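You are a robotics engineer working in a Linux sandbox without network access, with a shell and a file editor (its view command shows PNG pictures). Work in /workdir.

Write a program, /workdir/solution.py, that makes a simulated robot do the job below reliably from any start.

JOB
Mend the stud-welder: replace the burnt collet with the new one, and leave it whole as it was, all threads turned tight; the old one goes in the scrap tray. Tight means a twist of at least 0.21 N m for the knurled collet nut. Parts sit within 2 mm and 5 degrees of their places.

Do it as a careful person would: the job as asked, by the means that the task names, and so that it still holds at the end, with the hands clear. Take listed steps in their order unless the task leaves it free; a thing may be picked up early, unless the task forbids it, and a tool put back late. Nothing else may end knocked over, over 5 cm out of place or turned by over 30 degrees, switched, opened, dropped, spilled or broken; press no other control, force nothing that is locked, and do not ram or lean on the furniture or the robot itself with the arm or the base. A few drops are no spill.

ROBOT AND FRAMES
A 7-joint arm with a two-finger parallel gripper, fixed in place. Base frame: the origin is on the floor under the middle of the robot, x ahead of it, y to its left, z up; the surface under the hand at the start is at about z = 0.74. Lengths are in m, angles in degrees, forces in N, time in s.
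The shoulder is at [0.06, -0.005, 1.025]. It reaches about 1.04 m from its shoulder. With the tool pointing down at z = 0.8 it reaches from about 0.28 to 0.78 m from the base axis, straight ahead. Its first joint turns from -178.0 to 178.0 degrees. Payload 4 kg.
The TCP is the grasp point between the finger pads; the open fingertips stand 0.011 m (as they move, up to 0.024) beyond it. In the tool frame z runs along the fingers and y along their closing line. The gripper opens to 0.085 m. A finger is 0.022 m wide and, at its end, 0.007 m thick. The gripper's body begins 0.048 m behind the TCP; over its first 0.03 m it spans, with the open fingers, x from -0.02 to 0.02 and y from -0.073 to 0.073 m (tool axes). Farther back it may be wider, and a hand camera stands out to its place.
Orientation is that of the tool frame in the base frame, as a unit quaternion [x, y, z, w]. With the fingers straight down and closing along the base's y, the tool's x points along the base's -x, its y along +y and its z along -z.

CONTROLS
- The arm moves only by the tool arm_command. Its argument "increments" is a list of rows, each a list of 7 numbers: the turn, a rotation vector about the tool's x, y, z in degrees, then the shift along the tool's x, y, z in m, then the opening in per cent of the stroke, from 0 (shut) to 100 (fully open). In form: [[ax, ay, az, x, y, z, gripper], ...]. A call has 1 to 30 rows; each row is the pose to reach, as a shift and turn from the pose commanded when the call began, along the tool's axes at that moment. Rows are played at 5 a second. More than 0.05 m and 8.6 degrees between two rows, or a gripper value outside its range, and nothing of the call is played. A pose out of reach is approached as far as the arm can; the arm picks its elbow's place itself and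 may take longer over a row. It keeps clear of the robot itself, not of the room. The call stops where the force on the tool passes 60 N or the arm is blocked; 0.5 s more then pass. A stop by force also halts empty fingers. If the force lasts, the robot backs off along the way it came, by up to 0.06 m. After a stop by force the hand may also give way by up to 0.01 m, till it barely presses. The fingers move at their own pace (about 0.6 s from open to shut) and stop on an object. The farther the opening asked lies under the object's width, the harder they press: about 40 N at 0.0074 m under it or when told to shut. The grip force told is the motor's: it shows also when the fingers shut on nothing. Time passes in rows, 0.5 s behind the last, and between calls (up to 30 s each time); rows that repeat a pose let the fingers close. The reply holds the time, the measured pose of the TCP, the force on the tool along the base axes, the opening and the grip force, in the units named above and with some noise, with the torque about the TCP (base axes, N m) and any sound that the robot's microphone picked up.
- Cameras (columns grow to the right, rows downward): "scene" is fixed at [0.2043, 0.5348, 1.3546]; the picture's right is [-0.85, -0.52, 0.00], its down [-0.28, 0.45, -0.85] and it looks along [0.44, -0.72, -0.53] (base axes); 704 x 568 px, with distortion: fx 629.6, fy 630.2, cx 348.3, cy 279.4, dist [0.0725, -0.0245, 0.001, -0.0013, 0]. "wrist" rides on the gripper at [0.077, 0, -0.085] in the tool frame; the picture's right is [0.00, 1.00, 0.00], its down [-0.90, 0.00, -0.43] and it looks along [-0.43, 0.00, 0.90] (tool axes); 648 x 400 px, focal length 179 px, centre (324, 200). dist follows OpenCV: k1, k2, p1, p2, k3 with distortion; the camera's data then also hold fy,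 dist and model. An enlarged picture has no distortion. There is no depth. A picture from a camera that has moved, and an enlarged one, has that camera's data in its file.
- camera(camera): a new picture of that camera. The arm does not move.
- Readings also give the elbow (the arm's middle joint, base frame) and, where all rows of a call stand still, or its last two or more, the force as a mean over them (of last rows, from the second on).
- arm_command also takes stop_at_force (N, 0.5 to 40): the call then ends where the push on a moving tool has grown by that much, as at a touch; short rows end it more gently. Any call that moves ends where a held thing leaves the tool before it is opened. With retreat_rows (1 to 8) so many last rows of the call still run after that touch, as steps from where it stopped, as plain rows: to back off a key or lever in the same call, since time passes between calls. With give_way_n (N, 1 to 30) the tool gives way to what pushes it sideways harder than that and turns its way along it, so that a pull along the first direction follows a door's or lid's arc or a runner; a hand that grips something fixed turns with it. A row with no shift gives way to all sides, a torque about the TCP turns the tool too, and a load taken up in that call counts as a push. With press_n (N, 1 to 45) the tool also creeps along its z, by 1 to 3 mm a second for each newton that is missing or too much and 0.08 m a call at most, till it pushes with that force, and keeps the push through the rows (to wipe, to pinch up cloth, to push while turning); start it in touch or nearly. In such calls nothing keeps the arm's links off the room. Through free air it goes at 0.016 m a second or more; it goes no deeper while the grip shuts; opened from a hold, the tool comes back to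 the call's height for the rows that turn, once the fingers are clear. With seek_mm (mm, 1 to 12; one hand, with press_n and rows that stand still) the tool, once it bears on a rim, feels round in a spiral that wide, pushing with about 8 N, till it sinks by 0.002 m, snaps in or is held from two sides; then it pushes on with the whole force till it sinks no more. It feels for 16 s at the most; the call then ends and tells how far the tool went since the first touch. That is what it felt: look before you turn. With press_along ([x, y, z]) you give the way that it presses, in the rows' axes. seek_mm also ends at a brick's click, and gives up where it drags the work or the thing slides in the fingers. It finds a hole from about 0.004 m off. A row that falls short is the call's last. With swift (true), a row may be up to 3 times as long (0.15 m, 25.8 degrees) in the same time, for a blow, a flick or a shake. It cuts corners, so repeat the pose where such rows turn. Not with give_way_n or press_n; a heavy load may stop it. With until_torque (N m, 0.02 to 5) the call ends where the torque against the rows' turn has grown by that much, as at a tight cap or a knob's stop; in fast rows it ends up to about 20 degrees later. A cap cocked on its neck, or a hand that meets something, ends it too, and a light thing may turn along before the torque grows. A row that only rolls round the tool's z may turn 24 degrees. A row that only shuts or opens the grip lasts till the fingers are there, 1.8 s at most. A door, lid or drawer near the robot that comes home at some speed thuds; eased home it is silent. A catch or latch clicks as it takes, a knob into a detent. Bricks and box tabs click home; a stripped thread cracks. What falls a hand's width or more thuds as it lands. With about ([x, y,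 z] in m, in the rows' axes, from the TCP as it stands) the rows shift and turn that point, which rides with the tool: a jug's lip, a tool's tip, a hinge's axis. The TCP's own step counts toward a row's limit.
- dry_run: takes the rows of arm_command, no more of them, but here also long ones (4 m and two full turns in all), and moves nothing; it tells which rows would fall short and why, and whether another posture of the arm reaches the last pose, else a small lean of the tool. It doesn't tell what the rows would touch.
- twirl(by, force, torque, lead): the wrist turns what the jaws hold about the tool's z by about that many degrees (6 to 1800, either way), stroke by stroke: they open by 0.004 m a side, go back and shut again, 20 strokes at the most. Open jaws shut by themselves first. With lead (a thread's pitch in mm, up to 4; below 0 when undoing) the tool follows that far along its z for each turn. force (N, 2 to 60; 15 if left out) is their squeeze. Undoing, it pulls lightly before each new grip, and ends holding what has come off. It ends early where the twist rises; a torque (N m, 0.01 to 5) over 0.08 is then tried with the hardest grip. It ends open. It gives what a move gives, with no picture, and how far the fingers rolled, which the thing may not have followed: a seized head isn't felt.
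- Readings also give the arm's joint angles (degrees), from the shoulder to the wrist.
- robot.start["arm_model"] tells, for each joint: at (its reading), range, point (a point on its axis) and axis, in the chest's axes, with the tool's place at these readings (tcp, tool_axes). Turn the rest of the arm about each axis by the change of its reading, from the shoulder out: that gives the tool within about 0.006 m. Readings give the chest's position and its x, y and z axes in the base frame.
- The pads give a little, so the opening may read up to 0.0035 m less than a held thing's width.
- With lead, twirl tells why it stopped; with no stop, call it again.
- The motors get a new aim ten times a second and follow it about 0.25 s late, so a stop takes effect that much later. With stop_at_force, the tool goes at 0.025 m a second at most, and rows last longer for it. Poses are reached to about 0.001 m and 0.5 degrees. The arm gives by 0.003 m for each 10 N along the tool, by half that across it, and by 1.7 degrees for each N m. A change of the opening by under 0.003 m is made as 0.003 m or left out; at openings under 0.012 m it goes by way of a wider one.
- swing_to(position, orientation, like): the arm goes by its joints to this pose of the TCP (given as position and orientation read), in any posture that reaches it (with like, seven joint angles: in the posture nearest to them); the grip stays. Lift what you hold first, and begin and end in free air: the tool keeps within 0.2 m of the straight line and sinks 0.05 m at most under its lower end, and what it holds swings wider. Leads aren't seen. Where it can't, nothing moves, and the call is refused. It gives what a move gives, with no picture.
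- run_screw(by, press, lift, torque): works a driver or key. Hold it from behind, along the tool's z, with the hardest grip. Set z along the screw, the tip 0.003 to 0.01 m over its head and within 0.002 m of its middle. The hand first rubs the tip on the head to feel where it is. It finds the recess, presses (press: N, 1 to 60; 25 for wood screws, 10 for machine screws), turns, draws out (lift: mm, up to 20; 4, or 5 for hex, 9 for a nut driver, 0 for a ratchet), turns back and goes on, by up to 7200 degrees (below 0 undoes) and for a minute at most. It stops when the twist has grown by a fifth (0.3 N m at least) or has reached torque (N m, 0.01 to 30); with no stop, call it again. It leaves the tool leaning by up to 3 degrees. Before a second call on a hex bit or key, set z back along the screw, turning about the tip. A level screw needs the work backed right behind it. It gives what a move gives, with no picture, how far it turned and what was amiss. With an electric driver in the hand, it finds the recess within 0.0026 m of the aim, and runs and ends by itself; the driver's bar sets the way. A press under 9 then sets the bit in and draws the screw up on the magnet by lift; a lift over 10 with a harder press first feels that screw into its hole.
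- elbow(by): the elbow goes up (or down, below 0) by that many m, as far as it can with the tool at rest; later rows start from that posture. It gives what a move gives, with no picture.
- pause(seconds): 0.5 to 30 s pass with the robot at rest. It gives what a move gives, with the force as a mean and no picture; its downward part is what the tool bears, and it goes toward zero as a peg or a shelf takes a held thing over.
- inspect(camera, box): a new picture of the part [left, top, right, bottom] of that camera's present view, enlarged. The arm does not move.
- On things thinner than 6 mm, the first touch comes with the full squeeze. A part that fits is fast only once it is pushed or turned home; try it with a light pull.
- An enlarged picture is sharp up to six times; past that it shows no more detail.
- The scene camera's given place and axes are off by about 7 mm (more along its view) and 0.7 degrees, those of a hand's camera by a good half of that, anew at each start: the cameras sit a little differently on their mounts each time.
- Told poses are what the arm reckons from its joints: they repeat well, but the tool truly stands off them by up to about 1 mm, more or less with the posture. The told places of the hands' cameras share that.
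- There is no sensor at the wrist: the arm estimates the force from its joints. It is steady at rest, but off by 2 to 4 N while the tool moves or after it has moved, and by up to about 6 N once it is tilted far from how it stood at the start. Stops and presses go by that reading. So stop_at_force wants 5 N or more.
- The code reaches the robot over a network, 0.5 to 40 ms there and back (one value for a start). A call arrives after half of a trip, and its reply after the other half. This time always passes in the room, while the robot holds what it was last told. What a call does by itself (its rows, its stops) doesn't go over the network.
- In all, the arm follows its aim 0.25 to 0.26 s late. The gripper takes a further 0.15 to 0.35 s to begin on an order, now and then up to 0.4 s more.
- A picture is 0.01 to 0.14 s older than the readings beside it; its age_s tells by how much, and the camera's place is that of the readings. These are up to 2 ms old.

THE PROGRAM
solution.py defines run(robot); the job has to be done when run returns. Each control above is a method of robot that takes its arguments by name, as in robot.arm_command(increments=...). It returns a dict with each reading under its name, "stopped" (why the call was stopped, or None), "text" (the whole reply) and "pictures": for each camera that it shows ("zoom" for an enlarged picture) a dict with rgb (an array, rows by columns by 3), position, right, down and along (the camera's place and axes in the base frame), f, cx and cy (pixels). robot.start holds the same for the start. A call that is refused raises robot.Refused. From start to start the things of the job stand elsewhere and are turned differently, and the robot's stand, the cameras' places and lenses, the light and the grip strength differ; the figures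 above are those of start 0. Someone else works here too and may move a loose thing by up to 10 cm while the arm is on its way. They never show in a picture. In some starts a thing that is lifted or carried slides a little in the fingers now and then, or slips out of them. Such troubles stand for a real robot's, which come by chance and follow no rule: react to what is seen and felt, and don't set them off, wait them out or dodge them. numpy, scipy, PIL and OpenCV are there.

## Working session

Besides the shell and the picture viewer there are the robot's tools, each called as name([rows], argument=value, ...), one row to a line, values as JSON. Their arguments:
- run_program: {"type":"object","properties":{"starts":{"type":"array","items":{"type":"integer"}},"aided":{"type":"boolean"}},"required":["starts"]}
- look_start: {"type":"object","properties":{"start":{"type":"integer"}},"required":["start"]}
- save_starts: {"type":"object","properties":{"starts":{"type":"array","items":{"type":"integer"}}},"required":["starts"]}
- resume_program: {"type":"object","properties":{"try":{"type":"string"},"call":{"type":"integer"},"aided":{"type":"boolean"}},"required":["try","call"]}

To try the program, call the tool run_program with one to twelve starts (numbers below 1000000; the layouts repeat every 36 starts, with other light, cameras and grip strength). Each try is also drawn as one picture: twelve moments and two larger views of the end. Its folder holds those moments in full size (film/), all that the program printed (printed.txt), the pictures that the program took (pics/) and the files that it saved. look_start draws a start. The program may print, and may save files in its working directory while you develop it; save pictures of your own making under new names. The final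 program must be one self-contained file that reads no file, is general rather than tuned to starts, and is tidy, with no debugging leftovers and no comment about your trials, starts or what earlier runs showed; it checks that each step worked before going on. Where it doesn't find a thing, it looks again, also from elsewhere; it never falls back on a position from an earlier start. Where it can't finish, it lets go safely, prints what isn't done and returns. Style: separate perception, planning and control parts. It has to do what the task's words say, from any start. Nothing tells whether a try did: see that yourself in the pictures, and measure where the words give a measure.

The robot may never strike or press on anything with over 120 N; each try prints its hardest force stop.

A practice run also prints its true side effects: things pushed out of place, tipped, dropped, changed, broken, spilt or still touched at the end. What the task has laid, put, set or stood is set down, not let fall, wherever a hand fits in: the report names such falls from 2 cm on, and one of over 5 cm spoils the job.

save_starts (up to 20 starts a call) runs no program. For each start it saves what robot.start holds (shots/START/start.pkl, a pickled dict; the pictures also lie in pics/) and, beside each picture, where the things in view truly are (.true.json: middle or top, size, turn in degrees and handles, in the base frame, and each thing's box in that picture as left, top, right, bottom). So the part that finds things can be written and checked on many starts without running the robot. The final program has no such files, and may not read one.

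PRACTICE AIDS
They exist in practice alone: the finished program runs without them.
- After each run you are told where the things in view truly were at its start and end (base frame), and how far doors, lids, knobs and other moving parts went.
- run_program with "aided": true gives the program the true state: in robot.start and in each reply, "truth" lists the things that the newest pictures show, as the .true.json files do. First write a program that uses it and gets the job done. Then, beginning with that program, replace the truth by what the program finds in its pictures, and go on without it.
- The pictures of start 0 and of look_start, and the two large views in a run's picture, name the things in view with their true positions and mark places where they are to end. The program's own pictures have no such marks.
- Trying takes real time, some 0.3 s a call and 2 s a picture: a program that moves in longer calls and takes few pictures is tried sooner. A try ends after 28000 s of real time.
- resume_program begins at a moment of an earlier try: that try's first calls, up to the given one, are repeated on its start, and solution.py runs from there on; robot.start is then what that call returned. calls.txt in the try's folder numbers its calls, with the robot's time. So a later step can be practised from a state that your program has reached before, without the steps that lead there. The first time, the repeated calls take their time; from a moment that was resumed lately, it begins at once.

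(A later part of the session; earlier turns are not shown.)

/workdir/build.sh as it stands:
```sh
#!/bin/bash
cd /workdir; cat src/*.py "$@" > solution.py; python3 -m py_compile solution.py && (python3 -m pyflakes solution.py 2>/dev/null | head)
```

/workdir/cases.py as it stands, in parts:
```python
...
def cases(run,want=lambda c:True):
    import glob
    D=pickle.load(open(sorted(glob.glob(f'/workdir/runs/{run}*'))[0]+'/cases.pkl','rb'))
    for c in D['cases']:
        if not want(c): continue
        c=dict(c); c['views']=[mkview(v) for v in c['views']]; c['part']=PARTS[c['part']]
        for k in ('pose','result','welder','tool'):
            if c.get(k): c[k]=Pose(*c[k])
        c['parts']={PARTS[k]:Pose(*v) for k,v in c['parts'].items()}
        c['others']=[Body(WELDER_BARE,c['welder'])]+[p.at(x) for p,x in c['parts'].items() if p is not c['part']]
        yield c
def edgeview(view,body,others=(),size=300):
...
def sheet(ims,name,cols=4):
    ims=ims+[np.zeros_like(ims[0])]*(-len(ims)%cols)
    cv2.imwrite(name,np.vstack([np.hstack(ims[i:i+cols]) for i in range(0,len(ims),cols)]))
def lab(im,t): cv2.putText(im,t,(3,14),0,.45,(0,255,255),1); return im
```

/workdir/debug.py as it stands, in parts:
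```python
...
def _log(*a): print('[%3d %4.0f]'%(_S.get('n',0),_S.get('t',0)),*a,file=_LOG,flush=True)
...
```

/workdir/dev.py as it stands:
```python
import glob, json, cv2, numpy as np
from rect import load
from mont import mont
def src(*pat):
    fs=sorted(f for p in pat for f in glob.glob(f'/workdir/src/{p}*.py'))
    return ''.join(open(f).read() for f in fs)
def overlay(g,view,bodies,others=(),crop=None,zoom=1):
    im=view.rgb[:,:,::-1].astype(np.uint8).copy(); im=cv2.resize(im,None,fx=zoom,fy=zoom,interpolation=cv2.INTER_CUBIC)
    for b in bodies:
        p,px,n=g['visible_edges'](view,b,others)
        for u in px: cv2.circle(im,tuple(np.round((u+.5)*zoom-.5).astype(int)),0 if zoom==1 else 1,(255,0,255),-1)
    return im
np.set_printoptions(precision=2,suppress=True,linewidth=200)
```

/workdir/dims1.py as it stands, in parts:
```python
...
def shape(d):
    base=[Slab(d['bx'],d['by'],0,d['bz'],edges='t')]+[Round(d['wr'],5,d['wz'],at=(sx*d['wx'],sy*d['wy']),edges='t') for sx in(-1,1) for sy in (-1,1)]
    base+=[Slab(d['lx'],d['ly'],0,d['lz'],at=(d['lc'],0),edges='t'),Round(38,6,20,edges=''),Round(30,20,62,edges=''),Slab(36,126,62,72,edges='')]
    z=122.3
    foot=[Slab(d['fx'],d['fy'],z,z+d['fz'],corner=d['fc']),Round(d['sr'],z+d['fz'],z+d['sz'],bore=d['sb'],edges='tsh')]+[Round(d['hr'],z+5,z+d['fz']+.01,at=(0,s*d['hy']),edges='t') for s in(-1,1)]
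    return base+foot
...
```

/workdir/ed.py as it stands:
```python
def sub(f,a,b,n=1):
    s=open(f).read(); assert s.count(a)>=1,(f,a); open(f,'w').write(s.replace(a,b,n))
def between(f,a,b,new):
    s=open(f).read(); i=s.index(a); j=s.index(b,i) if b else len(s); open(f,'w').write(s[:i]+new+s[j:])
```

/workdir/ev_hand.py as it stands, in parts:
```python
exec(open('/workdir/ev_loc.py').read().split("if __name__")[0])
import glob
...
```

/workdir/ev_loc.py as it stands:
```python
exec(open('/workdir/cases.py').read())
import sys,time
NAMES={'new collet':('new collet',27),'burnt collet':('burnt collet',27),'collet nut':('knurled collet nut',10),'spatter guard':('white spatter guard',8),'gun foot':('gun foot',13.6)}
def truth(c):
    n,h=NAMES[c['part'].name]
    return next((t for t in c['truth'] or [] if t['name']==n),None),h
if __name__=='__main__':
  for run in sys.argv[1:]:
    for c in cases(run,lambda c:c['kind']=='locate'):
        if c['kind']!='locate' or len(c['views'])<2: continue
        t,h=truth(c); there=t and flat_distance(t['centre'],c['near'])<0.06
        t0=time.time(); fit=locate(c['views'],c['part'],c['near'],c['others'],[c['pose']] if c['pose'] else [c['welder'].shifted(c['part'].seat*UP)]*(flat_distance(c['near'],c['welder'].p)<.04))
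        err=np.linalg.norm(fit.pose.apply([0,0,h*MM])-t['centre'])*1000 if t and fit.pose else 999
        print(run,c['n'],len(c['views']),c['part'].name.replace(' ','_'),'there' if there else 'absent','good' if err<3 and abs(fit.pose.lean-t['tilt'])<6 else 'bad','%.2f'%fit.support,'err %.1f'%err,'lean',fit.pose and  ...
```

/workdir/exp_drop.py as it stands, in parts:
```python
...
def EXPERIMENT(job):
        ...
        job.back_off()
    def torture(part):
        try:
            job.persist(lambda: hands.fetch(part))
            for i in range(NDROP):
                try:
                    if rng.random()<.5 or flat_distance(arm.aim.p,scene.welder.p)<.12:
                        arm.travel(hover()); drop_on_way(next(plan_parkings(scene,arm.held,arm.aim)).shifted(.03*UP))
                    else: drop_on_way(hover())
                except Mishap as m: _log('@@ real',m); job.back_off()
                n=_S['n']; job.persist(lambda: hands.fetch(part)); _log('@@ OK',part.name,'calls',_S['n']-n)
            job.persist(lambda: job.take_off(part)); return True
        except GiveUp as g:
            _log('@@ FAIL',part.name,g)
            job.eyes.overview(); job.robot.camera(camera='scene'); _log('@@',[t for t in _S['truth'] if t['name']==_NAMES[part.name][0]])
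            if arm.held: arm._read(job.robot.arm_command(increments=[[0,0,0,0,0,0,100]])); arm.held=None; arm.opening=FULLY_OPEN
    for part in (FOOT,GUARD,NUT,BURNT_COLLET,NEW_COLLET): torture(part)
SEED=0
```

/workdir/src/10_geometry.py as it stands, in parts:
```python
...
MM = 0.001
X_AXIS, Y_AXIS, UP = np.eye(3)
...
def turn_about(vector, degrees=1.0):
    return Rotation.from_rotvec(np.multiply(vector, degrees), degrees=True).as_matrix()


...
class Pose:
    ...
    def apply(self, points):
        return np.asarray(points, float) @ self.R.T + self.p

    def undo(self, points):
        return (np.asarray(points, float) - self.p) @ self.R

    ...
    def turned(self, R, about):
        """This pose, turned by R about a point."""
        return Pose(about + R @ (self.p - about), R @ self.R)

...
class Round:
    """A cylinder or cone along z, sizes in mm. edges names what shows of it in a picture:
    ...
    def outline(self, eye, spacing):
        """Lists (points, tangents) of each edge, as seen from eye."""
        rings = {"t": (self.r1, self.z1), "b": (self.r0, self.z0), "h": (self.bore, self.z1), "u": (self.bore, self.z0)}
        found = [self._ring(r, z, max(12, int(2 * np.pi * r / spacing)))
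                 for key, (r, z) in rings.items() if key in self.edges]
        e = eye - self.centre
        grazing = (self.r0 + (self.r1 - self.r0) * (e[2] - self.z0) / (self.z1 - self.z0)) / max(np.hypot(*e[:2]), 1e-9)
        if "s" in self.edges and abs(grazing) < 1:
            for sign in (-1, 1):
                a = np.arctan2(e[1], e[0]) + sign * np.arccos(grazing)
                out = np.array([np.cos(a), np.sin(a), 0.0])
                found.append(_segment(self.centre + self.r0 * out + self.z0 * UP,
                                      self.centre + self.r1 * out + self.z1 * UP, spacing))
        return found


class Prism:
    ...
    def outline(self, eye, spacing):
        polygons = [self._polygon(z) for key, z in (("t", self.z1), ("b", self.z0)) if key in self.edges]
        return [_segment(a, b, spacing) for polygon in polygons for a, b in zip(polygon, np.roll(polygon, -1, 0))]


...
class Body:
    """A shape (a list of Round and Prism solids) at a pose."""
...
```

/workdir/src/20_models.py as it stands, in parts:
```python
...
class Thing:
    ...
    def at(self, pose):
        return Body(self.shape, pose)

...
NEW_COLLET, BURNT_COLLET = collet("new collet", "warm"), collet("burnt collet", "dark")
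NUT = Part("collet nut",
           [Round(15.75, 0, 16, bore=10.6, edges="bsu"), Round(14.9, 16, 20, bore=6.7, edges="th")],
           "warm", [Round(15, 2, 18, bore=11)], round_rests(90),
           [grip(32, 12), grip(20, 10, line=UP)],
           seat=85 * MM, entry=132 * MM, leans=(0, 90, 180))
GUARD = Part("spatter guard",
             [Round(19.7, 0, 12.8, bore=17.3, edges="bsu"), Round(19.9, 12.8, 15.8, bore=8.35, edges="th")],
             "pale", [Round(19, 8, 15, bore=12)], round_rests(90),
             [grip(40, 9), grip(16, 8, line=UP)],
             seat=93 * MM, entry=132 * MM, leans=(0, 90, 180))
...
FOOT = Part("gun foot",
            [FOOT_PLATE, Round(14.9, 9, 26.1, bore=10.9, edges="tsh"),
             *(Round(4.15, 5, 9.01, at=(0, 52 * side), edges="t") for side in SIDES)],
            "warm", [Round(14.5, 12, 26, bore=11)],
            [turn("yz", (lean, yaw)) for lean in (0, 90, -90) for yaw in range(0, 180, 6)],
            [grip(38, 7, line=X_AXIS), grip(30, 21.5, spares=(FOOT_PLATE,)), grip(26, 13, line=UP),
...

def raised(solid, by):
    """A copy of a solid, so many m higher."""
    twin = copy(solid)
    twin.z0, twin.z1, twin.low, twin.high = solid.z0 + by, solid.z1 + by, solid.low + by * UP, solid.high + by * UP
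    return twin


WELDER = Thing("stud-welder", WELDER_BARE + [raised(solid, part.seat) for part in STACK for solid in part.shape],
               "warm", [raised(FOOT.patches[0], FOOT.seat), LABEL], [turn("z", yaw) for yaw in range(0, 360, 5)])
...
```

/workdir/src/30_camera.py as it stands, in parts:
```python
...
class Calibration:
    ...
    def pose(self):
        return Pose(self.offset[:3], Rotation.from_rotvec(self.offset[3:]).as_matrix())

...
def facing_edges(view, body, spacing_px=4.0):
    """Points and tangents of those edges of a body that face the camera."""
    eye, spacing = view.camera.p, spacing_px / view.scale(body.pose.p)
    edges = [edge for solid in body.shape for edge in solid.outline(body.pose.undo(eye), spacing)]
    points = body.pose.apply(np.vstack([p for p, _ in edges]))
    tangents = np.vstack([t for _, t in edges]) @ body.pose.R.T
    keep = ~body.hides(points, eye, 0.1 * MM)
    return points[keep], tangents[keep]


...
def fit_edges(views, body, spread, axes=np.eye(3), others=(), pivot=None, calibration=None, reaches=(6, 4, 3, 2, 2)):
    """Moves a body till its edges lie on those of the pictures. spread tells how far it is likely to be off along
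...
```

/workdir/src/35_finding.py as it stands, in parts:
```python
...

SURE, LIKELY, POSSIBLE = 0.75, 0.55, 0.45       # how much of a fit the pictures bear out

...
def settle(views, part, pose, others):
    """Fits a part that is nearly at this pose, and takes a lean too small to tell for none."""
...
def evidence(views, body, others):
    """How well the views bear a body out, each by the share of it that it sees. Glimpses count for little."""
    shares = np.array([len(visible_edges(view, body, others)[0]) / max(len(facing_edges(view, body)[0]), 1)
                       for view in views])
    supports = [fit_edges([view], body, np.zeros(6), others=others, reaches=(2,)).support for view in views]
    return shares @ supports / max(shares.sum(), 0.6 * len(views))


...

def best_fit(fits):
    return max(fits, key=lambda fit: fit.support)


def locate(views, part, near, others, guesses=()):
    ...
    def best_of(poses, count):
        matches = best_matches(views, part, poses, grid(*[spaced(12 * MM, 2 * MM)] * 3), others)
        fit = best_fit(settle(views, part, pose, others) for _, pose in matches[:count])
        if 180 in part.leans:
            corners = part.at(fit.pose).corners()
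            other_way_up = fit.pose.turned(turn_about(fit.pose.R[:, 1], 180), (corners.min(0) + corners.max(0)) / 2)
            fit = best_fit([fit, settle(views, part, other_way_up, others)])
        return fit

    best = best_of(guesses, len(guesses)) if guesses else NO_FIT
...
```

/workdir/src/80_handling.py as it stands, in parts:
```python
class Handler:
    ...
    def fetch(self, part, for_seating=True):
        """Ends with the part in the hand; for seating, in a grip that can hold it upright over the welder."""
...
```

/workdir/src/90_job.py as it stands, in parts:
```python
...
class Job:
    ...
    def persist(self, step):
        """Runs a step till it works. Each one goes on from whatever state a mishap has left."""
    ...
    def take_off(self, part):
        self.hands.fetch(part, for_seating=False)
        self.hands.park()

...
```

View /workdir/v/a.png

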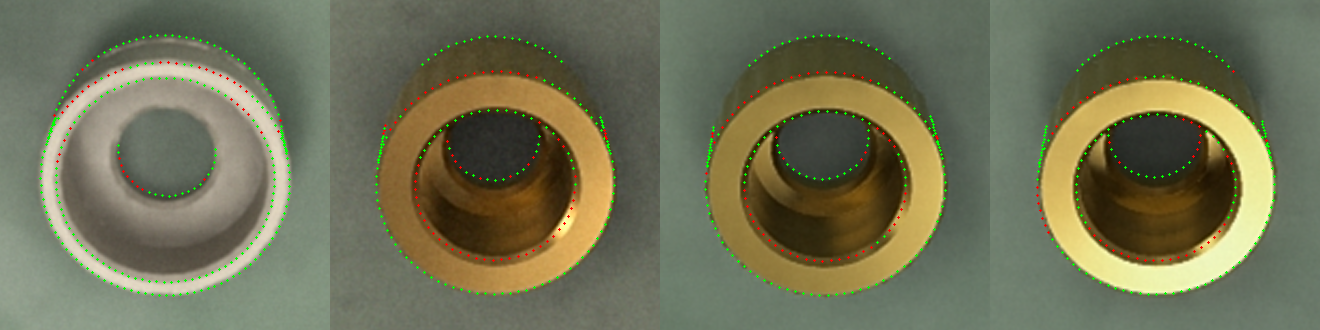

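```bash
cd /workdir && cat > /tmp/e8.py <<'E'
exec(open('/workdir/ed.py').read())
F='src/20_models.py'
sub(F,'bore=10.6, edges="bsu"','bore=11.15, edges="bsu"')
sub(F,'Round(19.7, 0, 12.8, bore=17.3, edges="bsu"), Round(19.9, 12.8, 15.8, bore=8.35, edges="th")','Round(19.7, 0, 13.2, bore=17.45, edges="bsu"), Round(19.9, 13.2, 15.8, bore=8.35, edges="thu")')
between(F,'def raised(solid','WELDER = Thing','''def altered(solid, **changes):
    twin = copy(solid)
    vars(twin).update(changes)
    return twin


def raised(solid, by):
    return altered(solid, z0=solid.z0 + by, z1=solid.z1 + by, low=solid.low + by * UP, high=solid.high + by * UP)


''')
F='src/35_finding.py'
sub(F,'''        if 180 in part.leans:
            corners = part.at(fit.pose).corners()
            other_way_up = fit.pose.turned(turn_about(fit.pose.R[:, 1], 180), (corners.min(0) + corners.max(0)) / 2)
            fit = best_fit([fit, settle(views, part, other_way_up, others)])
        return fit
''','''        return right_way_up(views, part, fit, others) if 180 in part.leans else fit
''')
sub(F,'''def best_fit(fits):''','''def right_way_up(views, part, fit, others):
    """A ring has the same outline either way up, so the rims of its bores have to tell."""
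    bores = [altered(solid, edges=set(solid.edges) & set("hu")) for solid in part.shape]
    middle = fit.pose.apply(part.shape[-1].z1 / 2 * UP)
    fits = [fit, settle(views, part, fit.pose.turned(turn_about(fit.pose.R[:, 1], 180), middle), others)]
    return max(fits, key=lambda fit: fit.support + evidence(views, Body(bores, fit.pose), others) / 2)


def best_fit(fits):''')
E
python3 /tmp/e8.py; sed -i 's#runs/{run}\*#runs/{run}#; ' cases.py; sed -i "s#sorted(glob.glob(f'/workdir/runs/{run}'))\[0\]#f'/workdir/runs/{run}'#" cases.py; grep -n "pickle.load" cases.py; sed -i "s/for c in cases(run,lambda c:c\['kind'\]=='locate'):/for c in cases(run,lambda c:c['kind']=='locate' and any(w in c['part'] for w in os.environ.get('P',' ').split(','))):/; s/^import sys,time/import sys,time,os/" ev_loc.py; sed -i "s/        t0=time.time(); fit=/        if os.environ.get('T') and not there: continue\n        t0=time.time(); fit=/" ev_loc.py; export OMP_NUM_THREADS=1 T=1 P=guard,nut; (timeout 570 python3 ev_loc.py 027_start40 027_start1 025_start15 025_start3 > /tmp/ev1.txt 2>&1 &) ; timeout 570 python3 ev_loc.py 026_start7 025_start7 025_start12 023_start1 023_start4 027_start4{1,2,4,5}> /tmp/ev2.txt 2>&1; sleep 15; wc -l /tmp/ev?.txt; cat /tmp/ev?.txt | awk '$6=="good"{print $7}' | sort -n | head -30 | xargs; cat /tmp/ev?.txt | awk '($6=="bad" || $11>20 || $7<0.7)'; grep -A8 Traceback /tmp/ev?.txt
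```

```text
10:    D=pickle.load(open(f'/workdir/runs/{run}'+'/cases.pkl','rb'))
  41 /tmp/ev1.txt
  53 /tmp/ev2.txt
  94 total
0.42 0.45 0.57 0.58 0.59 0.62 0.63 0.64 0.65 0.65 0.65 0.66 0.66 0.66 0.67 0.68 0.68 0.68 0.68 0.68 0.69 0.69 0.69 0.69 0.69 0.70 0.70 0.71 0.72 0.72
027_start40 215 2 collet_nut there good 0.63 err 0.9 lean 0 0 3.7s
027_start40 219 3 collet_nut there good 0.57 err 1.1 lean 0 0 3.3s
027_start40 223 4 collet_nut there good 0.58 err 1.2 lean 0 0 4.3s
027_start40 318 2 spatter_guard there bad 0.12 err 53.7 lean 91 0 1.4s
027_start40 321 3 spatter_guard there bad 0.15 err 36.6 lean 16 0 2.7s
027_start40 340 3 spatter_guard there good 0.45 err 0.7 lean 0 0 2.8s
027_start40 474 4 spatter_guard there bad 0.00 err 999.0 lean None 0 0.1s
027_start40 502 2 spatter_guard there bad 0.00 err 999.0 lean None 0 1.0s
027_start40 682 4 spatter_guard there bad 0.00 err 999.0 lean None 0 0.1s
027_start40 702 2 spatter_guard there bad 0.14 err 41.3 lean 93 0 2.4s
027_start40 706 3 spatter_guard there good 0.42 err 1.3 lean 0 0 1.9s
027_start1 234 2 collet_nut there good 0.66 err 1.1 lean 0 0 3.2s
027_start1 237 3 collet_nut there good 0.66 err 0.9 lean 0 0 3.2s
027_start1 241 4 collet_nut there good 0.65 err 1.1 lean 0 0 4.4s
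025_start15 430 2 spatter_guard there good 0.78 err 0.5 lean 180 180 0.7s
025_start15 464 2 spatter_guard there good 0.68 err 0.5 lean 90 90 3.7s
025_start3 301 2 collet_nut there good 0.81 err 0.9 lean 180 180 0.6s
025_start3 320 2 collet_nut there good 0.77 err 0.2 lean 90 90 0.2s
025_start3 339 2 collet_nut there good 0.65 err 0.9 lean 0 0 3.5s
025_start3 381 2 collet_nut there bad 0.68 err 3.7 lean 89 90 2.7s
025_start3 387 2 collet_nut there good 0.69 err 0.5 lean 91 90 2.9s
025_start3 392 2 collet_nut there good 0.77 err 0.2 lean 90 90 0.2s
025_start3 397 2 collet_nut there good 0.77 err 0.5 lean 90 90 0.2s
025_start3 402 2 collet_nut there good 0.75 err 0.3 lean 90 90 1.1s
026_start7 486 2 collet_nut there good 0.69 err 1.3 lean 0 0 3.7s
026_start7 490 3 collet_nut there good 0.65 err 1.0 lean 0 0 3.4s
026_start7 494 4 collet_nut there good 0.66 err 1.0 lean 0 0 4.5s
025_start7 463 2 collet_nut there good 0.81 err 1.0 lean 90 90 0.5s
025_start7 480 2 collet_nut there good 0.74 err 1.4 lean 90 90 3.0s
025_start12 470 2 collet_nut there good 0.83 err 1.1 lean 90 90 0.6s
025_start12 488 2 collet_nut there good 0.77 err 0.9 lean 90 90 0.2s
025_start12 508 2 collet_nut there good 0.69 err 0.7 lean 0 0 3.1s
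023_start4 180 2 collet_nut there good 0.69 err 1.6 lean 5 0 2.3s
023_start4 199 2 collet_nut there good 0.82 err 1.1 lean 180 180 0.6s
023_start4 218 2 collet_nut there good 0.83 err 1.4 lean 180 180 0.6s
027_start41 209 3 collet_nut there good 0.68 err 1.0 lean 0 0 3.6s
027_start41 213 4 collet_nut there good 0.64 err 0.8 lean 0 0 4.9s
027_start42 300 3 collet_nut there good 0.68 err 0.6 lean 0 0 3.4s
027_start42 304 4 collet_nut there good 0.67 err 0.8 lean 0 0 4.2s
027_start44 215 2 collet_nut there good 0.68 err 0.8 lean 5 0 3.0s
027_start44 219 3 collet_nut there good 0.62 err 0.2 lean 0 0 3.1s
027_start44 223 4 collet_nut there good 0.59 err 0.2 lean 0 0 4.2s
027_start45 218 3 collet_nut there good 0.69 err 1.6 lean 0 0 4.5s
027_start45 222 4 collet_nut there good 0.68 err 1.4 lean 0 0 4.1s
```

```bash
cd /workdir && rm -f v/* && cat > /tmp/s.py <<'E'
exec(open('/workdir/ev_loc.py').read().split("if __name__")[0])
ims=[]
for run,n in (('027_start40',223),('027_start44',223),('027_start1',241)):
    for c in cases(run,lambda c:c['kind']=='locate' and c['n']==n):
        for v in c['views']: ims.append(lab(edgeview(v,c['part'].at(c['result']),c['others'],size=330),f'{n}'))
sheet(ims,'/workdir/v/a.png')
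E
python3 /tmp/s.py
```

```text
(no output)
```

View /workdir/v/a.png

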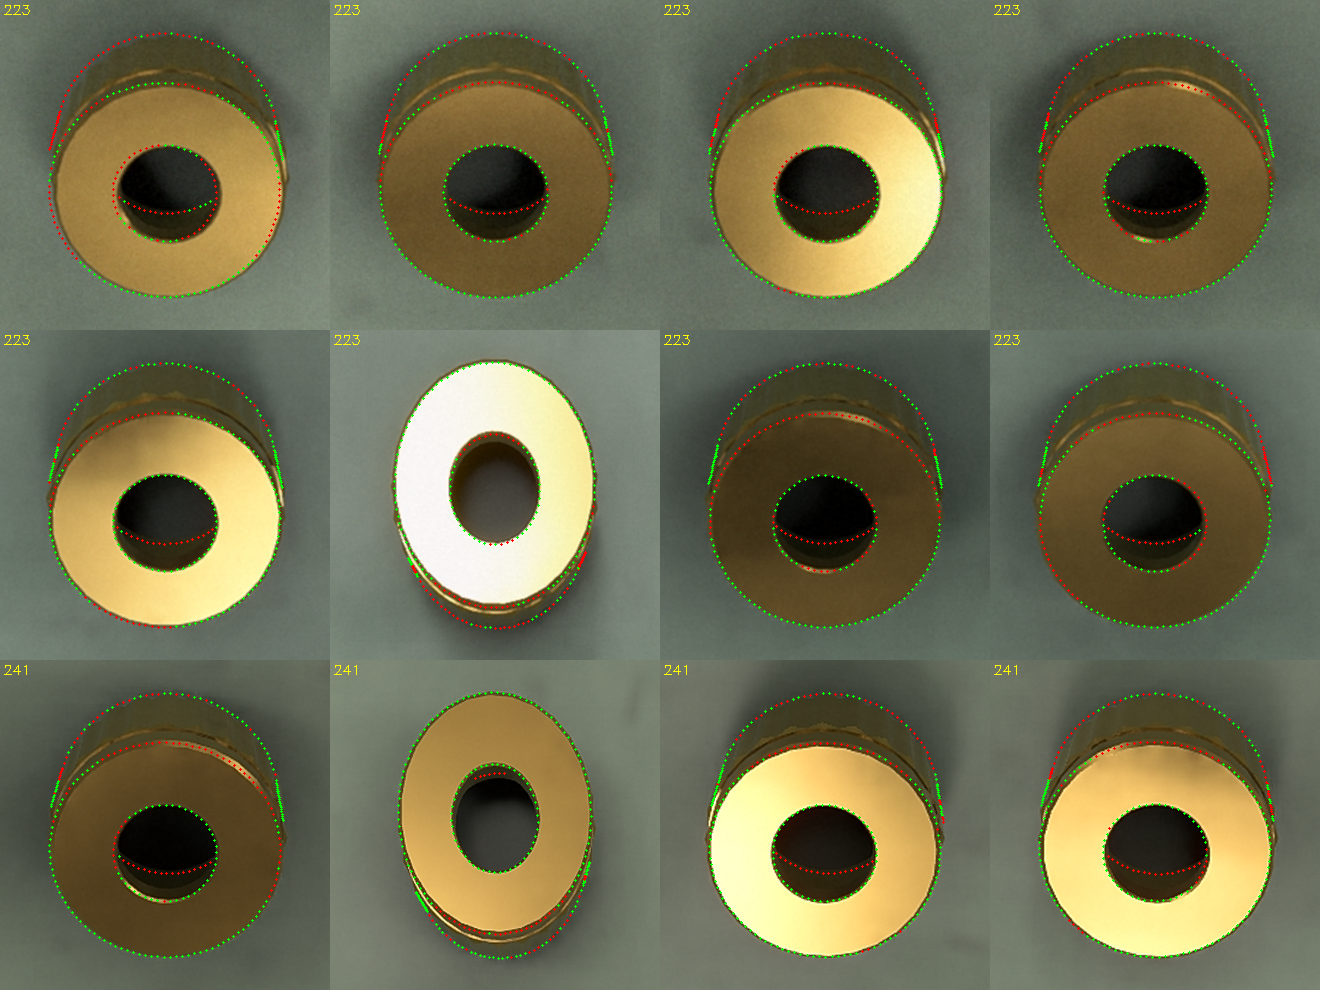

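```bash
cd /workdir && cat > /tmp/e9.py <<'E'
exec(open('/workdir/ed.py').read())
sub('src/10_geometry.py','''        rings = {"t": (self.r1, self.z1), "b": (self.r0, self.z0), "h": (self.bore, self.z1), "u": (self.bore, self.z0)}
''','''        rings = {"t": (self.r1, self.z1), "b": (self.r0, self.z0), "h": (self.bore, self.z1)}
        if eye[2] < self.z0:
            rings["u"] = (self.bore, self.z0)
''')
sub('src/20_models.py','Round(14.9, 16, 20','Round(14.75, 16, 20')
F='src/35_finding.py'
sub(F,'''    supports = [fit_edges([view], body, np.zeros(6), others=others, reaches=(2,)).support for view in views]''',
'''    supports = [fit_edges([view], body, [POSE_ERROR] * 3 + [0] * 3, others=others, reaches=(2, 2)).support
                for view in views]''')
sub(F,'''SURE, LIKELY, POSSIBLE =''','''POSE_ERROR = 0.1 * MM                           # of the hand's camera, from one posture to another
SURE, LIKELY, POSSIBLE =''')
sub('src/30_camera.py','''    edges = [edge for solid in body.shape for edge in solid.outline(body.pose.undo(eye), spacing)]
    points = body.pose.apply(np.vstack([p for p, _ in edges]))
    tangents = np.vstack([t for _, t in edges]) @ body.pose.R.T
''','''    edges = [edge for solid in body.shape for edge in solid.outline(body.pose.undo(eye), spacing)]
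    points, tangents = (np.vstack(arrays) for arrays in zip(*edges))
    points, tangents = body.pose.apply(points), tangents @ body.pose.R.T
''')
E
python3 /tmp/e9.py; export OMP_NUM_THREADS=1; unset T P; (timeout 570 python3 ev_loc.py 027_start40 027_start1 027_start42 025_start15  > /tmp/ev1.txt 2>&1 &) ; timeout 570 python3 ev_loc.py 026_start7 025_start3 025_start12 023_start4 027_start4{1,4,5}> /tmp/ev2.txt 2>&1; sleep 15; wc -l /tmp/ev?.txt; cat /tmp/ev?.txt | awk '$6=="good"{print $7}' | sort -n | head -30 | xargs; cat /tmp/ev?.txt | awk '($6=="bad" && ($7>0.5 || $5=="there")) || ($6=="good" && $7<0.68)'; grep -A8 Traceback /tmp/ev?.txt
```

```text
  135 /tmp/ev1.txt
  200 /tmp/ev2.txt
  335 total
0.48 0.50 0.54 0.67 0.68 0.68 0.68 0.68 0.70 0.70 0.71 0.71 0.71 0.72 0.72 0.72 0.72 0.72 0.73 0.73 0.73 0.73 0.73 0.75 0.75 0.75 0.75 0.75 0.75 0.75
027_start40 318 2 spatter_guard there bad 0.10 err 67.6 lean 89 0 1.4s
027_start40 321 3 spatter_guard there bad 0.22 err 63.2 lean 94 0 2.7s
027_start40 340 3 spatter_guard there good 0.50 err 0.7 lean 0 0 2.8s
027_start40 357 3 spatter_guard absent bad 0.52 err 298.2 lean 100 0 4.6s
027_start40 394 2 spatter_guard absent bad 0.60 err 369.2 lean 90 0 2.2s
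027_start40 456 2 spatter_guard absent bad 0.62 err 228.2 lean 117 0 2.8s
027_start40 474 4 spatter_guard there bad 0.00 err 999.0 lean None 0 0.1s
027_start40 502 2 spatter_guard there bad 0.00 err 999.0 lean None 0 1.0s
027_start40 613 2 spatter_guard absent bad 0.51 err 184.7 lean 86 0 2.8s
027_start40 682 4 spatter_guard there bad 0.00 err 999.0 lean None 0 0.1s
027_start40 702 2 spatter_guard there bad 0.19 err 63.6 lean 107 0 2.5s
027_start40 706 3 spatter_guard there good 0.48 err 1.3 lean 0 0 2.0s
027_start40 836 2 spatter_guard absent bad 0.55 err 250.5 lean 82 0 3.2s
025_start15 245 2 gun_foot absent bad 0.54 err 434.3 lean 65 90 7.3s
025_start15 279 2 gun_foot absent good 0.54 err 2.9 lean 88 90 4.9s
026_start7 392 2 new_collet absent bad 0.51 err 1.3 lean 80 96 2.4s
025_start12 246 2 spatter_guard absent bad 0.56 err 823.9 lean 88 180 2.7s
027_start44 179 2 new_collet there good 0.67 err 1.1 lean 0 0 2.2s
```

```bash
cd /workdir && sed -i 's/0.75, 0.55, 0.45/0.75, 0.6, 0.45/' src/35_finding.py && cat > /tmp/e.py <<'E'
exec(open('/workdir/ed.py').read())
between('exp_drop.py','    for part in (FOOT,GUARD',None,'''    chosen=PICK[rng.integers(len(PICK))]
    for part in (FOOT,GUARD,NUT,BURNT_COLLET,NEW_COLLET):
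        if part is chosen: torture(part); return
        job.persist(job.scrap if part is BURNT_COLLET else lambda: job.take_off(part))
SEED=0
PICK=[FOOT,GUARD]
''')
sub('exp_drop.py','NDROP=4','NDROP=8')
sub('exp_drop.py',"n=_S['n']; job.persist(lambda: hands.fetch(part)); _log('@@ OK',part.name,'calls',_S['n']-n)","n=_S['n']; job.persist(lambda: hands.fetch(part)); _log('@@ OK',part.name,'calls',_S['n']-n)")
sub('exp_drop.py',"    def torture(part):","    job.ATTEMPTS=3\n    def torture(part):")
E
python3 /tmp/e.py; ./build.sh debug.py exp_drop.py
```

```text
(no output)
```

run_program(starts=[72,73,74,75,77,78,80,84], aided=true)

```text
start 72: the program ran to its end; ended at 498 s after 284 calls; force stops 0; side effects: none; picture: runs/028_start72/film.png
truly, at the start (base frame, m): new collet middle [0.56, -0.008, 0.771], turned 169.0 degrees; white spatter guard middle [0.59, -0.23, 0.841], turned -90.0 degrees; knurled collet nut middle [0.59, -0.23, 0.835], turned -90.0 degrees; gun foot middle [0.59, -0.23, 0.876], turned -90.0 degrees; scrap top [0.59, 0.16, 0.744], turned -90.0 degrees
truly, at the end (base frame, m): new collet middle [0.56, -0.008, 0.771], turned 169.0 degrees; white spatter guard middle [0.591, -0.23, 0.841], turned -90.0 degrees; knurled collet nut middle [0.59, -0.23, 0.835], turned -90.0 degrees; gun foot middle [0.4, -0.361, 0.754], turned -92.0 degrees; burnt collet middle [0.59, -0.23, 0.845], turned -90.0 degrees; scrap top [0.59, 0.16, 0.744], turned -90.0 degrees
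Trying again, as the gun foot is no longer where it was

start 73: the program ran to its end; ended at 1255 s after 514 calls; force stops 0; side effects: none; picture: runs/028_start73/film.png
truly, at the start (base frame, m): new collet middle [0.543, -0.02, 0.767], turned 128.0 degrees; white spatter guard middle [0.64, -0.28, 0.841], turned -90.0 degrees; gun foot middle [0.64, -0.28, 0.876], turned -90.0 degrees; burnt collet middle [0.64, -0.28, 0.845], turned -90.0 degrees; scrap top [0.64, 0.11, 0.744], turned -90.0 degrees; scrap tray middle [0.64, 0.11, 0.752], turned -90.0 degrees
truly, at the end (base frame, m): new collet middle [0.543, -0.02, 0.767], turned 128.0 degrees; white spatter guard middle [0.64, -0.28, 0.841], turned -90.0 degrees; knurled collet nut middle [0.64, -0.28, 0.835], turned -90.0 degrees; gun foot middle [0.441, -0.28, 0.754], turned 132.0 degrees; burnt collet middle [0.64, -0.28, 0.845], turned -90.0 degrees; scrap top [0.64, 0.11, 0.744], turned -90.0 degrees; scrap tray middle [0.64, 0.11, 0.752], turned -90.0 degrees
Trying again, as the gun foot slipped out of the fingers
Trying again, as the gun foot won't stand upright
Trying again, as the gun foot slipped out of the fingers

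start 74: the program ran to its end; ended at 1089 s after 391 calls; force stops 0; side effects: none; picture: runs/028_start74/film.png
truly, at the start (base frame, m): new collet middle [0.59, -0.224, 0.767], turned 152.0 degrees; white spatter guard middle [0.69, -0.23, 0.841], turned -90.0 degrees; knurled collet nut middle [0.69, -0.23, 0.835], turned -90.0 degrees; gun foot middle [0.69, -0.23, 0.876], turned -90.0 degrees; scrap top [0.69, 0.16, 0.744], turned -90.0 degrees
truly, at the end (base frame, m): new collet middle [0.59, -0.224, 0.767], turned 159.0 degrees; white spatter guard middle [0.69, -0.23, 0.841], turned -90.0 degrees; knurled collet nut middle [0.69, -0.23, 0.835], turned -90.0 degrees; gun foot middle [0.494, -0.368, 0.759], turned 137.0 degrees; burnt collet middle [0.69, -0.23, 0.845], turned -90.0 degrees; scrap top [0.69, 0.16, 0.744], turned -90.0 degrees
While backing off, the arm fell short (out of reach)
Trying again, as the gun foot won't stand upright
Trying again, as the gun foot won't stand upright
Trying again, as the gun foot won't stand upright

start 75: the program ran to its end; ended at 546 s after 313 calls; force stops 0; side effects: none; picture: runs/028_start75/film.png
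truly, at the start (base frame, m): new collet middle [0.761, 0.062, 0.767], turned 76.0 degrees; white spatter guard middle [0.69, -0.13, 0.841], turned -90.0 degrees; knurled collet nut middle [0.69, -0.13, 0.835], turned -90.0 degrees; gun foot middle [0.69, -0.13, 0.876], turned -90.0 degrees; scrap top [0.69, 0.26, 0.744], turned -90.0 degrees
truly, at the end (base frame, m): new collet middle [0.761, 0.062, 0.767], turned 76.0 degrees; white spatter guard middle [0.54, -0.02, 0.748], turned 6.0 degrees; knurled collet nut middle [0.69, -0.13, 0.835], turned -90.0 degrees; gun foot middle [0.48, -0.2, 0.754], turned -90.0 degrees; burnt collet middle [0.69, -0.13, 0.845], turned -90.0 degrees; scrap top [0.69, 0.26, 0.744], turned -90.0 degrees; scrap tray middle [0.69, 0.26, 0.752], turned -90.0 degrees
Trying again, as the spatter guard is no longer where it was

start 77: the program ran to its end; ended at 1013 s after 553 calls; force stops 0; side effects: none; picture: runs/028_start77/film.png
truly, at the start (base frame, m): new collet middle [0.618, 0.054, 0.767], turned -129.0 degrees; white spatter guard middle [0.59, -0.08, 0.841], turned -90.0 degrees; gun foot middle [0.59, -0.08, 0.876], turned -90.0 degrees; burnt collet middle [0.59, -0.08, 0.845], turned -90.0 degrees; scrap top [0.59, 0.31, 0.744], turned -90.0 degrees
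truly, at the end (base frame, m): new collet middle [0.618, 0.054, 0.767], turned -129.0 degrees; knurled collet nut middle [0.59, -0.08, 0.835], turned -90.0 degrees; gun foot middle [0.56, -0.3, 0.754], turned -90.0 degrees; burnt collet middle [0.59, -0.08, 0.845], turned -90.0 degrees; scrap top [0.59, 0.31, 0.744], turned -90.0 degrees; scrap tray middle [0.59, 0.31, 0.752], turned -90.0 degrees
Trying again, as the spatter guard is nowhere to be seen
Trying again, as the spatter guard is nowhere to be seen
Trying again, as the spatter guard is nowhere to be seen

start 78: the program ran to its end; ended at 1104 s after 659 calls; force stops 0; side effects: sg guard on the floor; picture: runs/028_start78/film.png
truly, at the start (base frame, m): new collet middle [0.47, -0.014, 0.767], turned -144.0 degrees; white spatter guard middle [0.59, -0.13, 0.841], turned -90.0 degrees; knurled collet nut middle [0.59, -0.13, 0.835], turned -90.0 degrees; gun foot middle [0.59, -0.13, 0.876], turned -90.0 degrees; scrap top [0.59, 0.26, 0.744], turned -90.0 degrees
truly, at the end (base frame, m): new collet middle [0.47, -0.014, 0.767], turned -144.0 degrees; knurled collet nut middle [0.59, -0.13, 0.835], turned -90.0 degrees; gun foot middle [0.541, -0.36, 0.754], turned -90.0 degrees; burnt collet middle [0.59, -0.13, 0.845], turned -90.0 degrees; scrap top [0.59, 0.26, 0.744], turned -90.0 degrees; scrap tray middle [0.59, 0.26, 0.752], turned -90.0 degrees
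Trying again, as the spatter guard is nowhere to be seen
Trying again, as the spatter guard is nowhere to be seen
Trying again, as the spatter guard is nowhere to be seen

start 80: the program ran to its end; ended at 456 s after 263 calls; force stops 0; side effects: none; picture: runs/028_start80/film.png
truly, at the start (base frame, m): new collet middle [0.648, 0.055, 0.767], turned 69.0 degrees; white spatter guard middle [0.59, -0.13, 0.841], turned -90.0 degrees; knurled collet nut middle [0.59, -0.13, 0.835], turned -90.0 degrees; gun foot middle [0.59, -0.13, 0.876], turned -90.0 degrees; scrap top [0.59, 0.26, 0.744], turned -90.0 degrees
truly, at the end (base frame, m): new collet middle [0.648, 0.055, 0.767], turned 69.0 degrees; white spatter guard middle [0.439, -0.241, 0.748], turned -45.0 degrees; knurled collet nut middle [0.59, -0.13, 0.835], turned -90.0 degrees; gun foot middle [0.539, -0.36, 0.754], turned -87.0 degrees; burnt collet middle [0.59, -0.13, 0.845], turned -90.0 degrees; scrap top [0.59, 0.26, 0.744], turned -90.0 degrees
Trying again, as the gun foot slipped out of the fingers

start 84: the program ran to its end; ended at 759 s after 440 calls; force stops 0; side effects: sg guard on the floor; picture: runs/028_start84/film.png
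truly, at the start (base frame, m): new collet middle [0.44, -0.67, 0.767], turned -60.0 degrees; white spatter guard middle [0.255, -0.58, 0.841], turned -135.0 degrees; knurled collet nut middle [0.255, -0.58, 0.835], turned -135.0 degrees; gun foot middle [0.255, -0.58, 0.876], turned -135.0 degrees; scrap top [0.53, -0.304, 0.744], turned -135.0 degrees
truly, at the end (base frame, m): new collet middle [0.44, -0.67, 0.767], turned -60.0 degrees; knurled collet nut middle [0.255, -0.58, 0.835], turned -135.0 degrees; gun foot middle [0.061, -0.48, 0.754], turned -135.0 degrees; burnt collet middle [0.255, -0.58, 0.845], turned -135.0 degrees; scrap top [0.53, -0.304, 0.744], turned -135.0 degrees
Trying again, as the spatter guard is nowhere to be seen
Trying again, as the spatter guard is nowhere to be seen
Trying again, as the spatter guard is nowhere to be seen
```

```bash
cd /workdir; for d in runs/028*; do echo == $d; grep -E "@@|## [TSW]" $d/log.txt | cut -c1-170; done
```

```text
== runs/028_start72
[ 52   85] @@ DROP gun foot from [-107.9  -74.4   74.1]
[ 69  111] ## Trying again, as the gun foot is no longer where it was
[ 89  145] @@ OK gun foot calls 36
[ 93  156] @@ DROP gun foot from [-190.3 -130.    59.8]
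[112  189] @@ OK gun foot calls 18
[116  201] @@ DROP gun foot from [-189.8 -131.    45.6]
[134  233] @@ OK gun foot calls 17
[136  238] @@ DROP gun foot from [-82.3 -56.7 113.6]
[175  307] @@ OK gun foot calls 38
[177  312] @@ DROP gun foot from [-164.  -111.5   60.2]
[195  342] @@ OK gun foot calls 17
[197  350] @@ DROP gun foot from [ -0.5   0.2 156.3]
[212  372] @@ OK gun foot calls 14
[216  379] @@ DROP gun foot from [-122.3  -83.9   60.1]
[235  409] @@ OK gun foot calls 18
[240  419] @@ DROP gun foot from [-27.2 -18.4 159.1]
[278  489] @@ OK gun foot calls 37
== runs/028_start73
[ 56  103] @@ DROP gun foot from [-100.1    0.5   94.8]
[100  182] @@ OK gun foot calls 43
[102  188] @@ DROP gun foot from [-16.9  -0.1 158.8]
[125  224] @@ OK gun foot calls 22
[129  234] @@ DROP gun foot from [-116.7    1.    78.4]
[147  264] @@ OK gun foot calls 17
[151  274] @@ DROP gun foot from [-166.5    1.3   59.8]
[174  310] @@ OK gun foot calls 22
[178  320] @@ DROP gun foot from [-200.4    1.6   45.8]
[200  354] @@ OK gun foot calls 21
[202  358] @@ DROP gun foot from [-200.7    1.9   59.9]
[223  391] @@ OK gun foot calls 20
[227  400] @@ DROP gun foot from [-75.1   0.7 131.9]
[286  593] ## Trying again, as the gun foot slipped out of the fingers
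[305  625] @@ OK gun foot calls 77
[307  632] @@ DROP gun foot from [-66.5 -25.8 151.1]
[418  979] ## Trying again, as the gun foot won't stand upright
[491 1215] ## Trying again, as the gun foot slipped out of the fingers
[508 1244] @@ OK gun foot calls 200
== runs/028_start74
[ 52   86] @@ DROP gun foot from [-177.5 -120.6   59.7]
[ 71  118] @@ OK gun foot calls 18
[ 75  129] @@ DROP gun foot from [-136.1  -92.9   59.9]
[ 92  158] @@ OK gun foot calls 16
[ 94  163] @@ DROP gun foot from [-81.9 -52.6 111.7]
[ 95  165] ## While backing off, the arm fell short (out of reach)
[196  483] ## Trying again, as the gun foot won't stand upright
[293  789] ## Trying again, as the gun foot won't stand upright
[388 1087] ## Trying again, as the gun foot won't stand upright
[389 1089] @@ FAIL gun foot one step failed again and again
[391 1089] @@ [{'name': 'gun foot', 'centre': [0.494, -0.368, 0.759], 'size': [0.128, 0.038, 0.027], 'yaw': 137.0, 'tilt': 90, 'foot_top_z': [0.74, 0.778]}]
== runs/028_start75
[ 62  109] @@ DROP spatter guard from [-99.7  73.6  82.4]
[ 79  133] ## Trying again, as the spatter guard is no longer where it was
[ 98  168] @@ OK spatter guard calls 35
[100  175] @@ DROP spatter guard from [ -9.1  12.5 151.9]
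[130  224] @@ OK spatter guard calls 29
[132  229] @@ DROP spatter guard from [-83.8  72.8 109.3]
[150  259] @@ OK spatter guard calls 17
[154  269] @@ DROP spatter guard from [-100.2   73.2   81. ]
[172  300] @@ OK spatter guard calls 17
[176  312] @@ DROP spatter guard from [-150.5  110.4   45. ]
[194  339] @@ OK spatter guard calls 17
[196  345] @@ DROP spatter guard from [-74.5  49.1 118.2]
[265  464] @@ OK spatter guard calls 68
[269  475] @@ DROP spatter guard from [-137.8  101.2   59.5]
[288  504] @@ OK spatter guard calls 18
[290  511] @@ DROP spatter guard from [-33.4  23.8 156.1]
[307  537] @@ OK spatter guard calls 16
== runs/028_start77
[ 67  115] @@ DROP spatter guard from [-21.7 -25.9 157.9]
[141  255] @@ OK spatter guard calls 73
[145  263] @@ DROP spatter guard from [ -85.3 -102.8   96.9]
[165  296] @@ OK spatter guard calls 19
[169  304] @@ DROP spatter guard from [-43.1 -51.3 153.4]
[287  512] ## Trying again, as the spatter guard is nowhere to be seen
[423  768] ## Trying again, as the spatter guard is nowhere to be seen
[550 1011] ## Trying again, as the spatter guard is nowhere to be seen
[551 1013] @@ FAIL spatter guard one step failed again and again
[553 1013] @@ []
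== runs/028_start78
[ 66  106] @@ DROP spatter guard from [-62.3 -45.  143.8]
[ 85  145] @@ OK spatter guard calls 18
[ 89  155] @@ DROP spatter guard from [-112.1  -82.2   68.9]
[107  183] @@ OK spatter guard calls 17
[111  191] @@ DROP spatter guard from [-62.6 -45.7 143.1]
[264  431] ## Trying again, as the spatter guard is nowhere to be seen
[441  741] ## Trying again, as the spatter guard is nowhere to be seen
[656 1101] ## Trying again, as the spatter guard is nowhere to be seen
[657 1104] @@ FAIL spatter guard one step failed again and again
[659 1104] @@ []
== runs/028_start80
[ 50   88] ## Trying again, as the gun foot slipped out of the fingers
[ 84  148] @@ DROP spatter guard from [-150.7 -109.6   60. ]
[103  177] @@ OK spatter guard calls 18
[105  183] @@ DROP spatter guard from [-55.6 -54.1 119.9]
[125  216] @@ OK spatter guard calls 19
[129  227] @@ DROP spatter guard from [-150.2 -109.4   45.2]
[147  256] @@ OK spatter guard calls 17
[149  260] @@ DROP spatter guard from [-125.4  -56.    62.3]
[167  289] @@ OK spatter guard calls 17
[171  299] @@ DROP spatter guard from [-125.3  -91.4   60. ]
[189  326] @@ OK spatter guard calls 17
[193  337] @@ DROP spatter guard from [-112.8  -82.5   65.7]
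[211  365] @@ OK spatter guard calls 17
[216  377] @@ DROP spatter guard from [-87.6 -64.  104.4]
[235  409] @@ OK spatter guard calls 18
[239  419] @@ DROP spatter guard from [-137.9 -100.6   59.8]
[257  447] @@ OK spatter guard calls 17
== runs/028_start84
[ 68  118] @@ DROP spatter guard from [-69.8  47.3 132.5]
[174  298] ## Trying again, as the spatter guard is nowhere to be seen
[307  530] ## Trying again, as the spatter guard is nowhere to be seen
[437  756] ## Trying again, as the spatter guard is nowhere to be seen
[438  759] @@ FAIL spatter guard one step failed again and again
[440  759] @@ []
```

```bash
cd /workdir && sed -n '/^\[ 94/,/^\[196/p' runs/028_start74/log.txt | cut -c1-200 | head -70
```

```text
[ 94  163] @@ DROP gun foot from [-81.9 -52.6 111.7]
[ 95  165] ## While backing off, the arm fell short (out of reach)
[106  180] locate gun foot 2v near [ 608.2 -302.8  759. ] -> sup 0.82 [ 588.1 -296.6  760.5] lean 102.5 yaw -13.9 err [ 1.   1.1 -0.5] tilt 103 (2.5s)
[106  180] grasp gun foot grip 6 [ 585.6 -335.2  772.3] angles [-104.6    0.   -12.5] posture [686.8   3.4  81.9 -75. ] open 29
[110  191] locate_again gun foot moved [-0.3 -0.   0. ] err [ 0.7  1.  -0.5] tilt 103 [0.88] 
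[115  228] locate_in_hand gun foot slid [ 0.   0.4 -0.1] turned [ 0.  0. -0.] err [0.4 0.9 0.1] tilt 90 max 0.96 of 39 
[116  232] _lower_onto gap 0.0 F [3.1, 1.7, -1.9] off [0.3 0.1 0. ] 
[117  233] _release [ 488.8 -396.4  771.9] angles [-104.3    0.3   -0. ] posture [584.3   0.3  51.5 -61.5] 
[125  242] locate gun foot 2v near [ 511.8 -363.4  759.2] -> sup 0.77 [ 493.6 -359.2  758.6] lean 89.7 yaw 128.8 err [ 0.8  0.5 -0.3] tilt 90 
[125  242] grasp gun foot grip 2 [ 506.2 -362.4  771.3] angles [75.9  0.  -0.3] posture [572.9   0.2  49.2 114.8] open 46
[130  252] locate_again gun foot moved [0.6 0.1 0. ] err [ 1.4  0.6 -0.3] tilt 90 [0.7] 
[135  290] locate_in_hand gun foot slid [-0.   0.2 -1. ] turned [ 0.  -0.   0.9] err [0.9 0.  0.5] tilt 91 max 0.80 of 39 
[136  295] _lower_onto gap -0.6 F [1.1, 0.3, 1.4] off [ 0.1 -0.3  0. ] 
[137  296] _release [ 514.1 -466.2  771.4] angles [-44.   -0.    0.3] posture [649.6   0.3  62.2   1.7] 
[146  307] locate gun foot 2v near [ 510.  -470.9  759.3] -> sup 0.80 [ 523.1 -456.4  759.5] lean 90.1 yaw -73.4 err [0.6 0.8 0.5] tilt 90 (2.4s)
[146  307] grasp gun foot grip 1 [ 498.8 -481.6  766.6] angles [ 46.1 -62.    0. ] posture [727.   54.5 102.3 119.2] open 50
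[146  307] grasp gun foot grip 2 [ 514.  -465.8  772. ] angles [-43.9   0.    0.1] posture [649.4   0.1  62.3   1.6] open 46
[150  319] locate_again gun foot moved [ 0.6 -0.1  0. ] err [1.3 0.6 0.5] tilt 90 [0.84] 
[155  355] locate_in_hand gun foot slid [-0. -0.  0.] turned [ 0.  -0.   2.4] err [1.1 0.6 0.8] tilt 90 max 0.77 of 39 
[156  359] _lower_onto gap -1.8 F [2.1, 0.2, -1.4] off [-0.1 -0.2  0. ] 
[157  361] _release [ 513.  -465.5  771.8] angles [-44.    0.2   0.2] posture [649.5   0.2  62.5   1.6] 
[165  369] locate gun foot 2v near [ 509.6 -470.5  759.4] -> sup 0.79 [ 522.7 -456.5  759.3] lean 90.1 yaw 123.2 err [0.3 0.7 0.3] tilt 90 
[165  369] grasp gun foot grip 1 [ 498.5 -481.8  766.5] angles [ 46.2 -62.   -0. ] posture [727.5  54.5 102.6 119. ] open 50
[165  369] grasp gun foot grip 2 [ 513.7 -465.9  771.9] angles [-43.8   0.    0.1] posture [649.2   0.1  62.2   1.7] open 46
[169  380] locate_again gun foot moved [ 0.3 -0.2  0. ] err [0.6 0.5 0.3] tilt 90 [0.83] 
[174  415] locate_in_hand gun foot slid [ 0.  -0.1 -0.4] turned [ 0.  -0.   0.7] err [ 0.5 -0.1  0.5] tilt 90 max 0.80 of 39 
[175  420] _lower_onto gap -0.1 F [1.0, 0.1, -1.6] off [ 0.3 -0.1  0. ] 
[176  421] _release [ 513.9 -465.6  772. ] angles [-43.8  -0.2  -0.2] posture [648.1   0.2  61.8   1.5] 
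[184  430] locate gun foot 2v near [ 510.3 -470.4  759.5] -> sup 0.80 [ 523.3 -456.5  758.9] lean 90.1 yaw -54.6 err [ 0.9  0.7 -0.1] tilt 90 
[184  430] grasp gun foot grip 1 [ 499.1 -481.7  766. ] angles [ 46.3 -62.    0. ] posture [728.2  54.5 102.8 118.7] open 50
[184  430] grasp gun foot grip 2 [ 514.3 -465.9  771.4] angles [-43.7   0.    0.1] posture [649.6   0.1  62.2   1.8] open 46
[188  440] locate_again gun foot moved [-0.1  0.1  0. ] err [ 0.8  0.8 -0.1] tilt 90 [0.77] 
[193  476] locate_in_hand gun foot slid [-0.   0.4  0.1] turned [-0.  -0.   1.8] err [0.3 0.3 0.1] tilt 91 max 0.74 of 40 
[194  481] _lower_onto gap -1.9 F [2.2, -0.5, -2.7] off [ 0.6 -0.3  0. ] 
[195  482] _release [ 514.2 -465.7  770.9] angles [-43.7  -0.2   0.3] posture [648.1   0.4  61.7   2.1] 
[196  483] ## Trying again, as the gun foot won't stand upright
```

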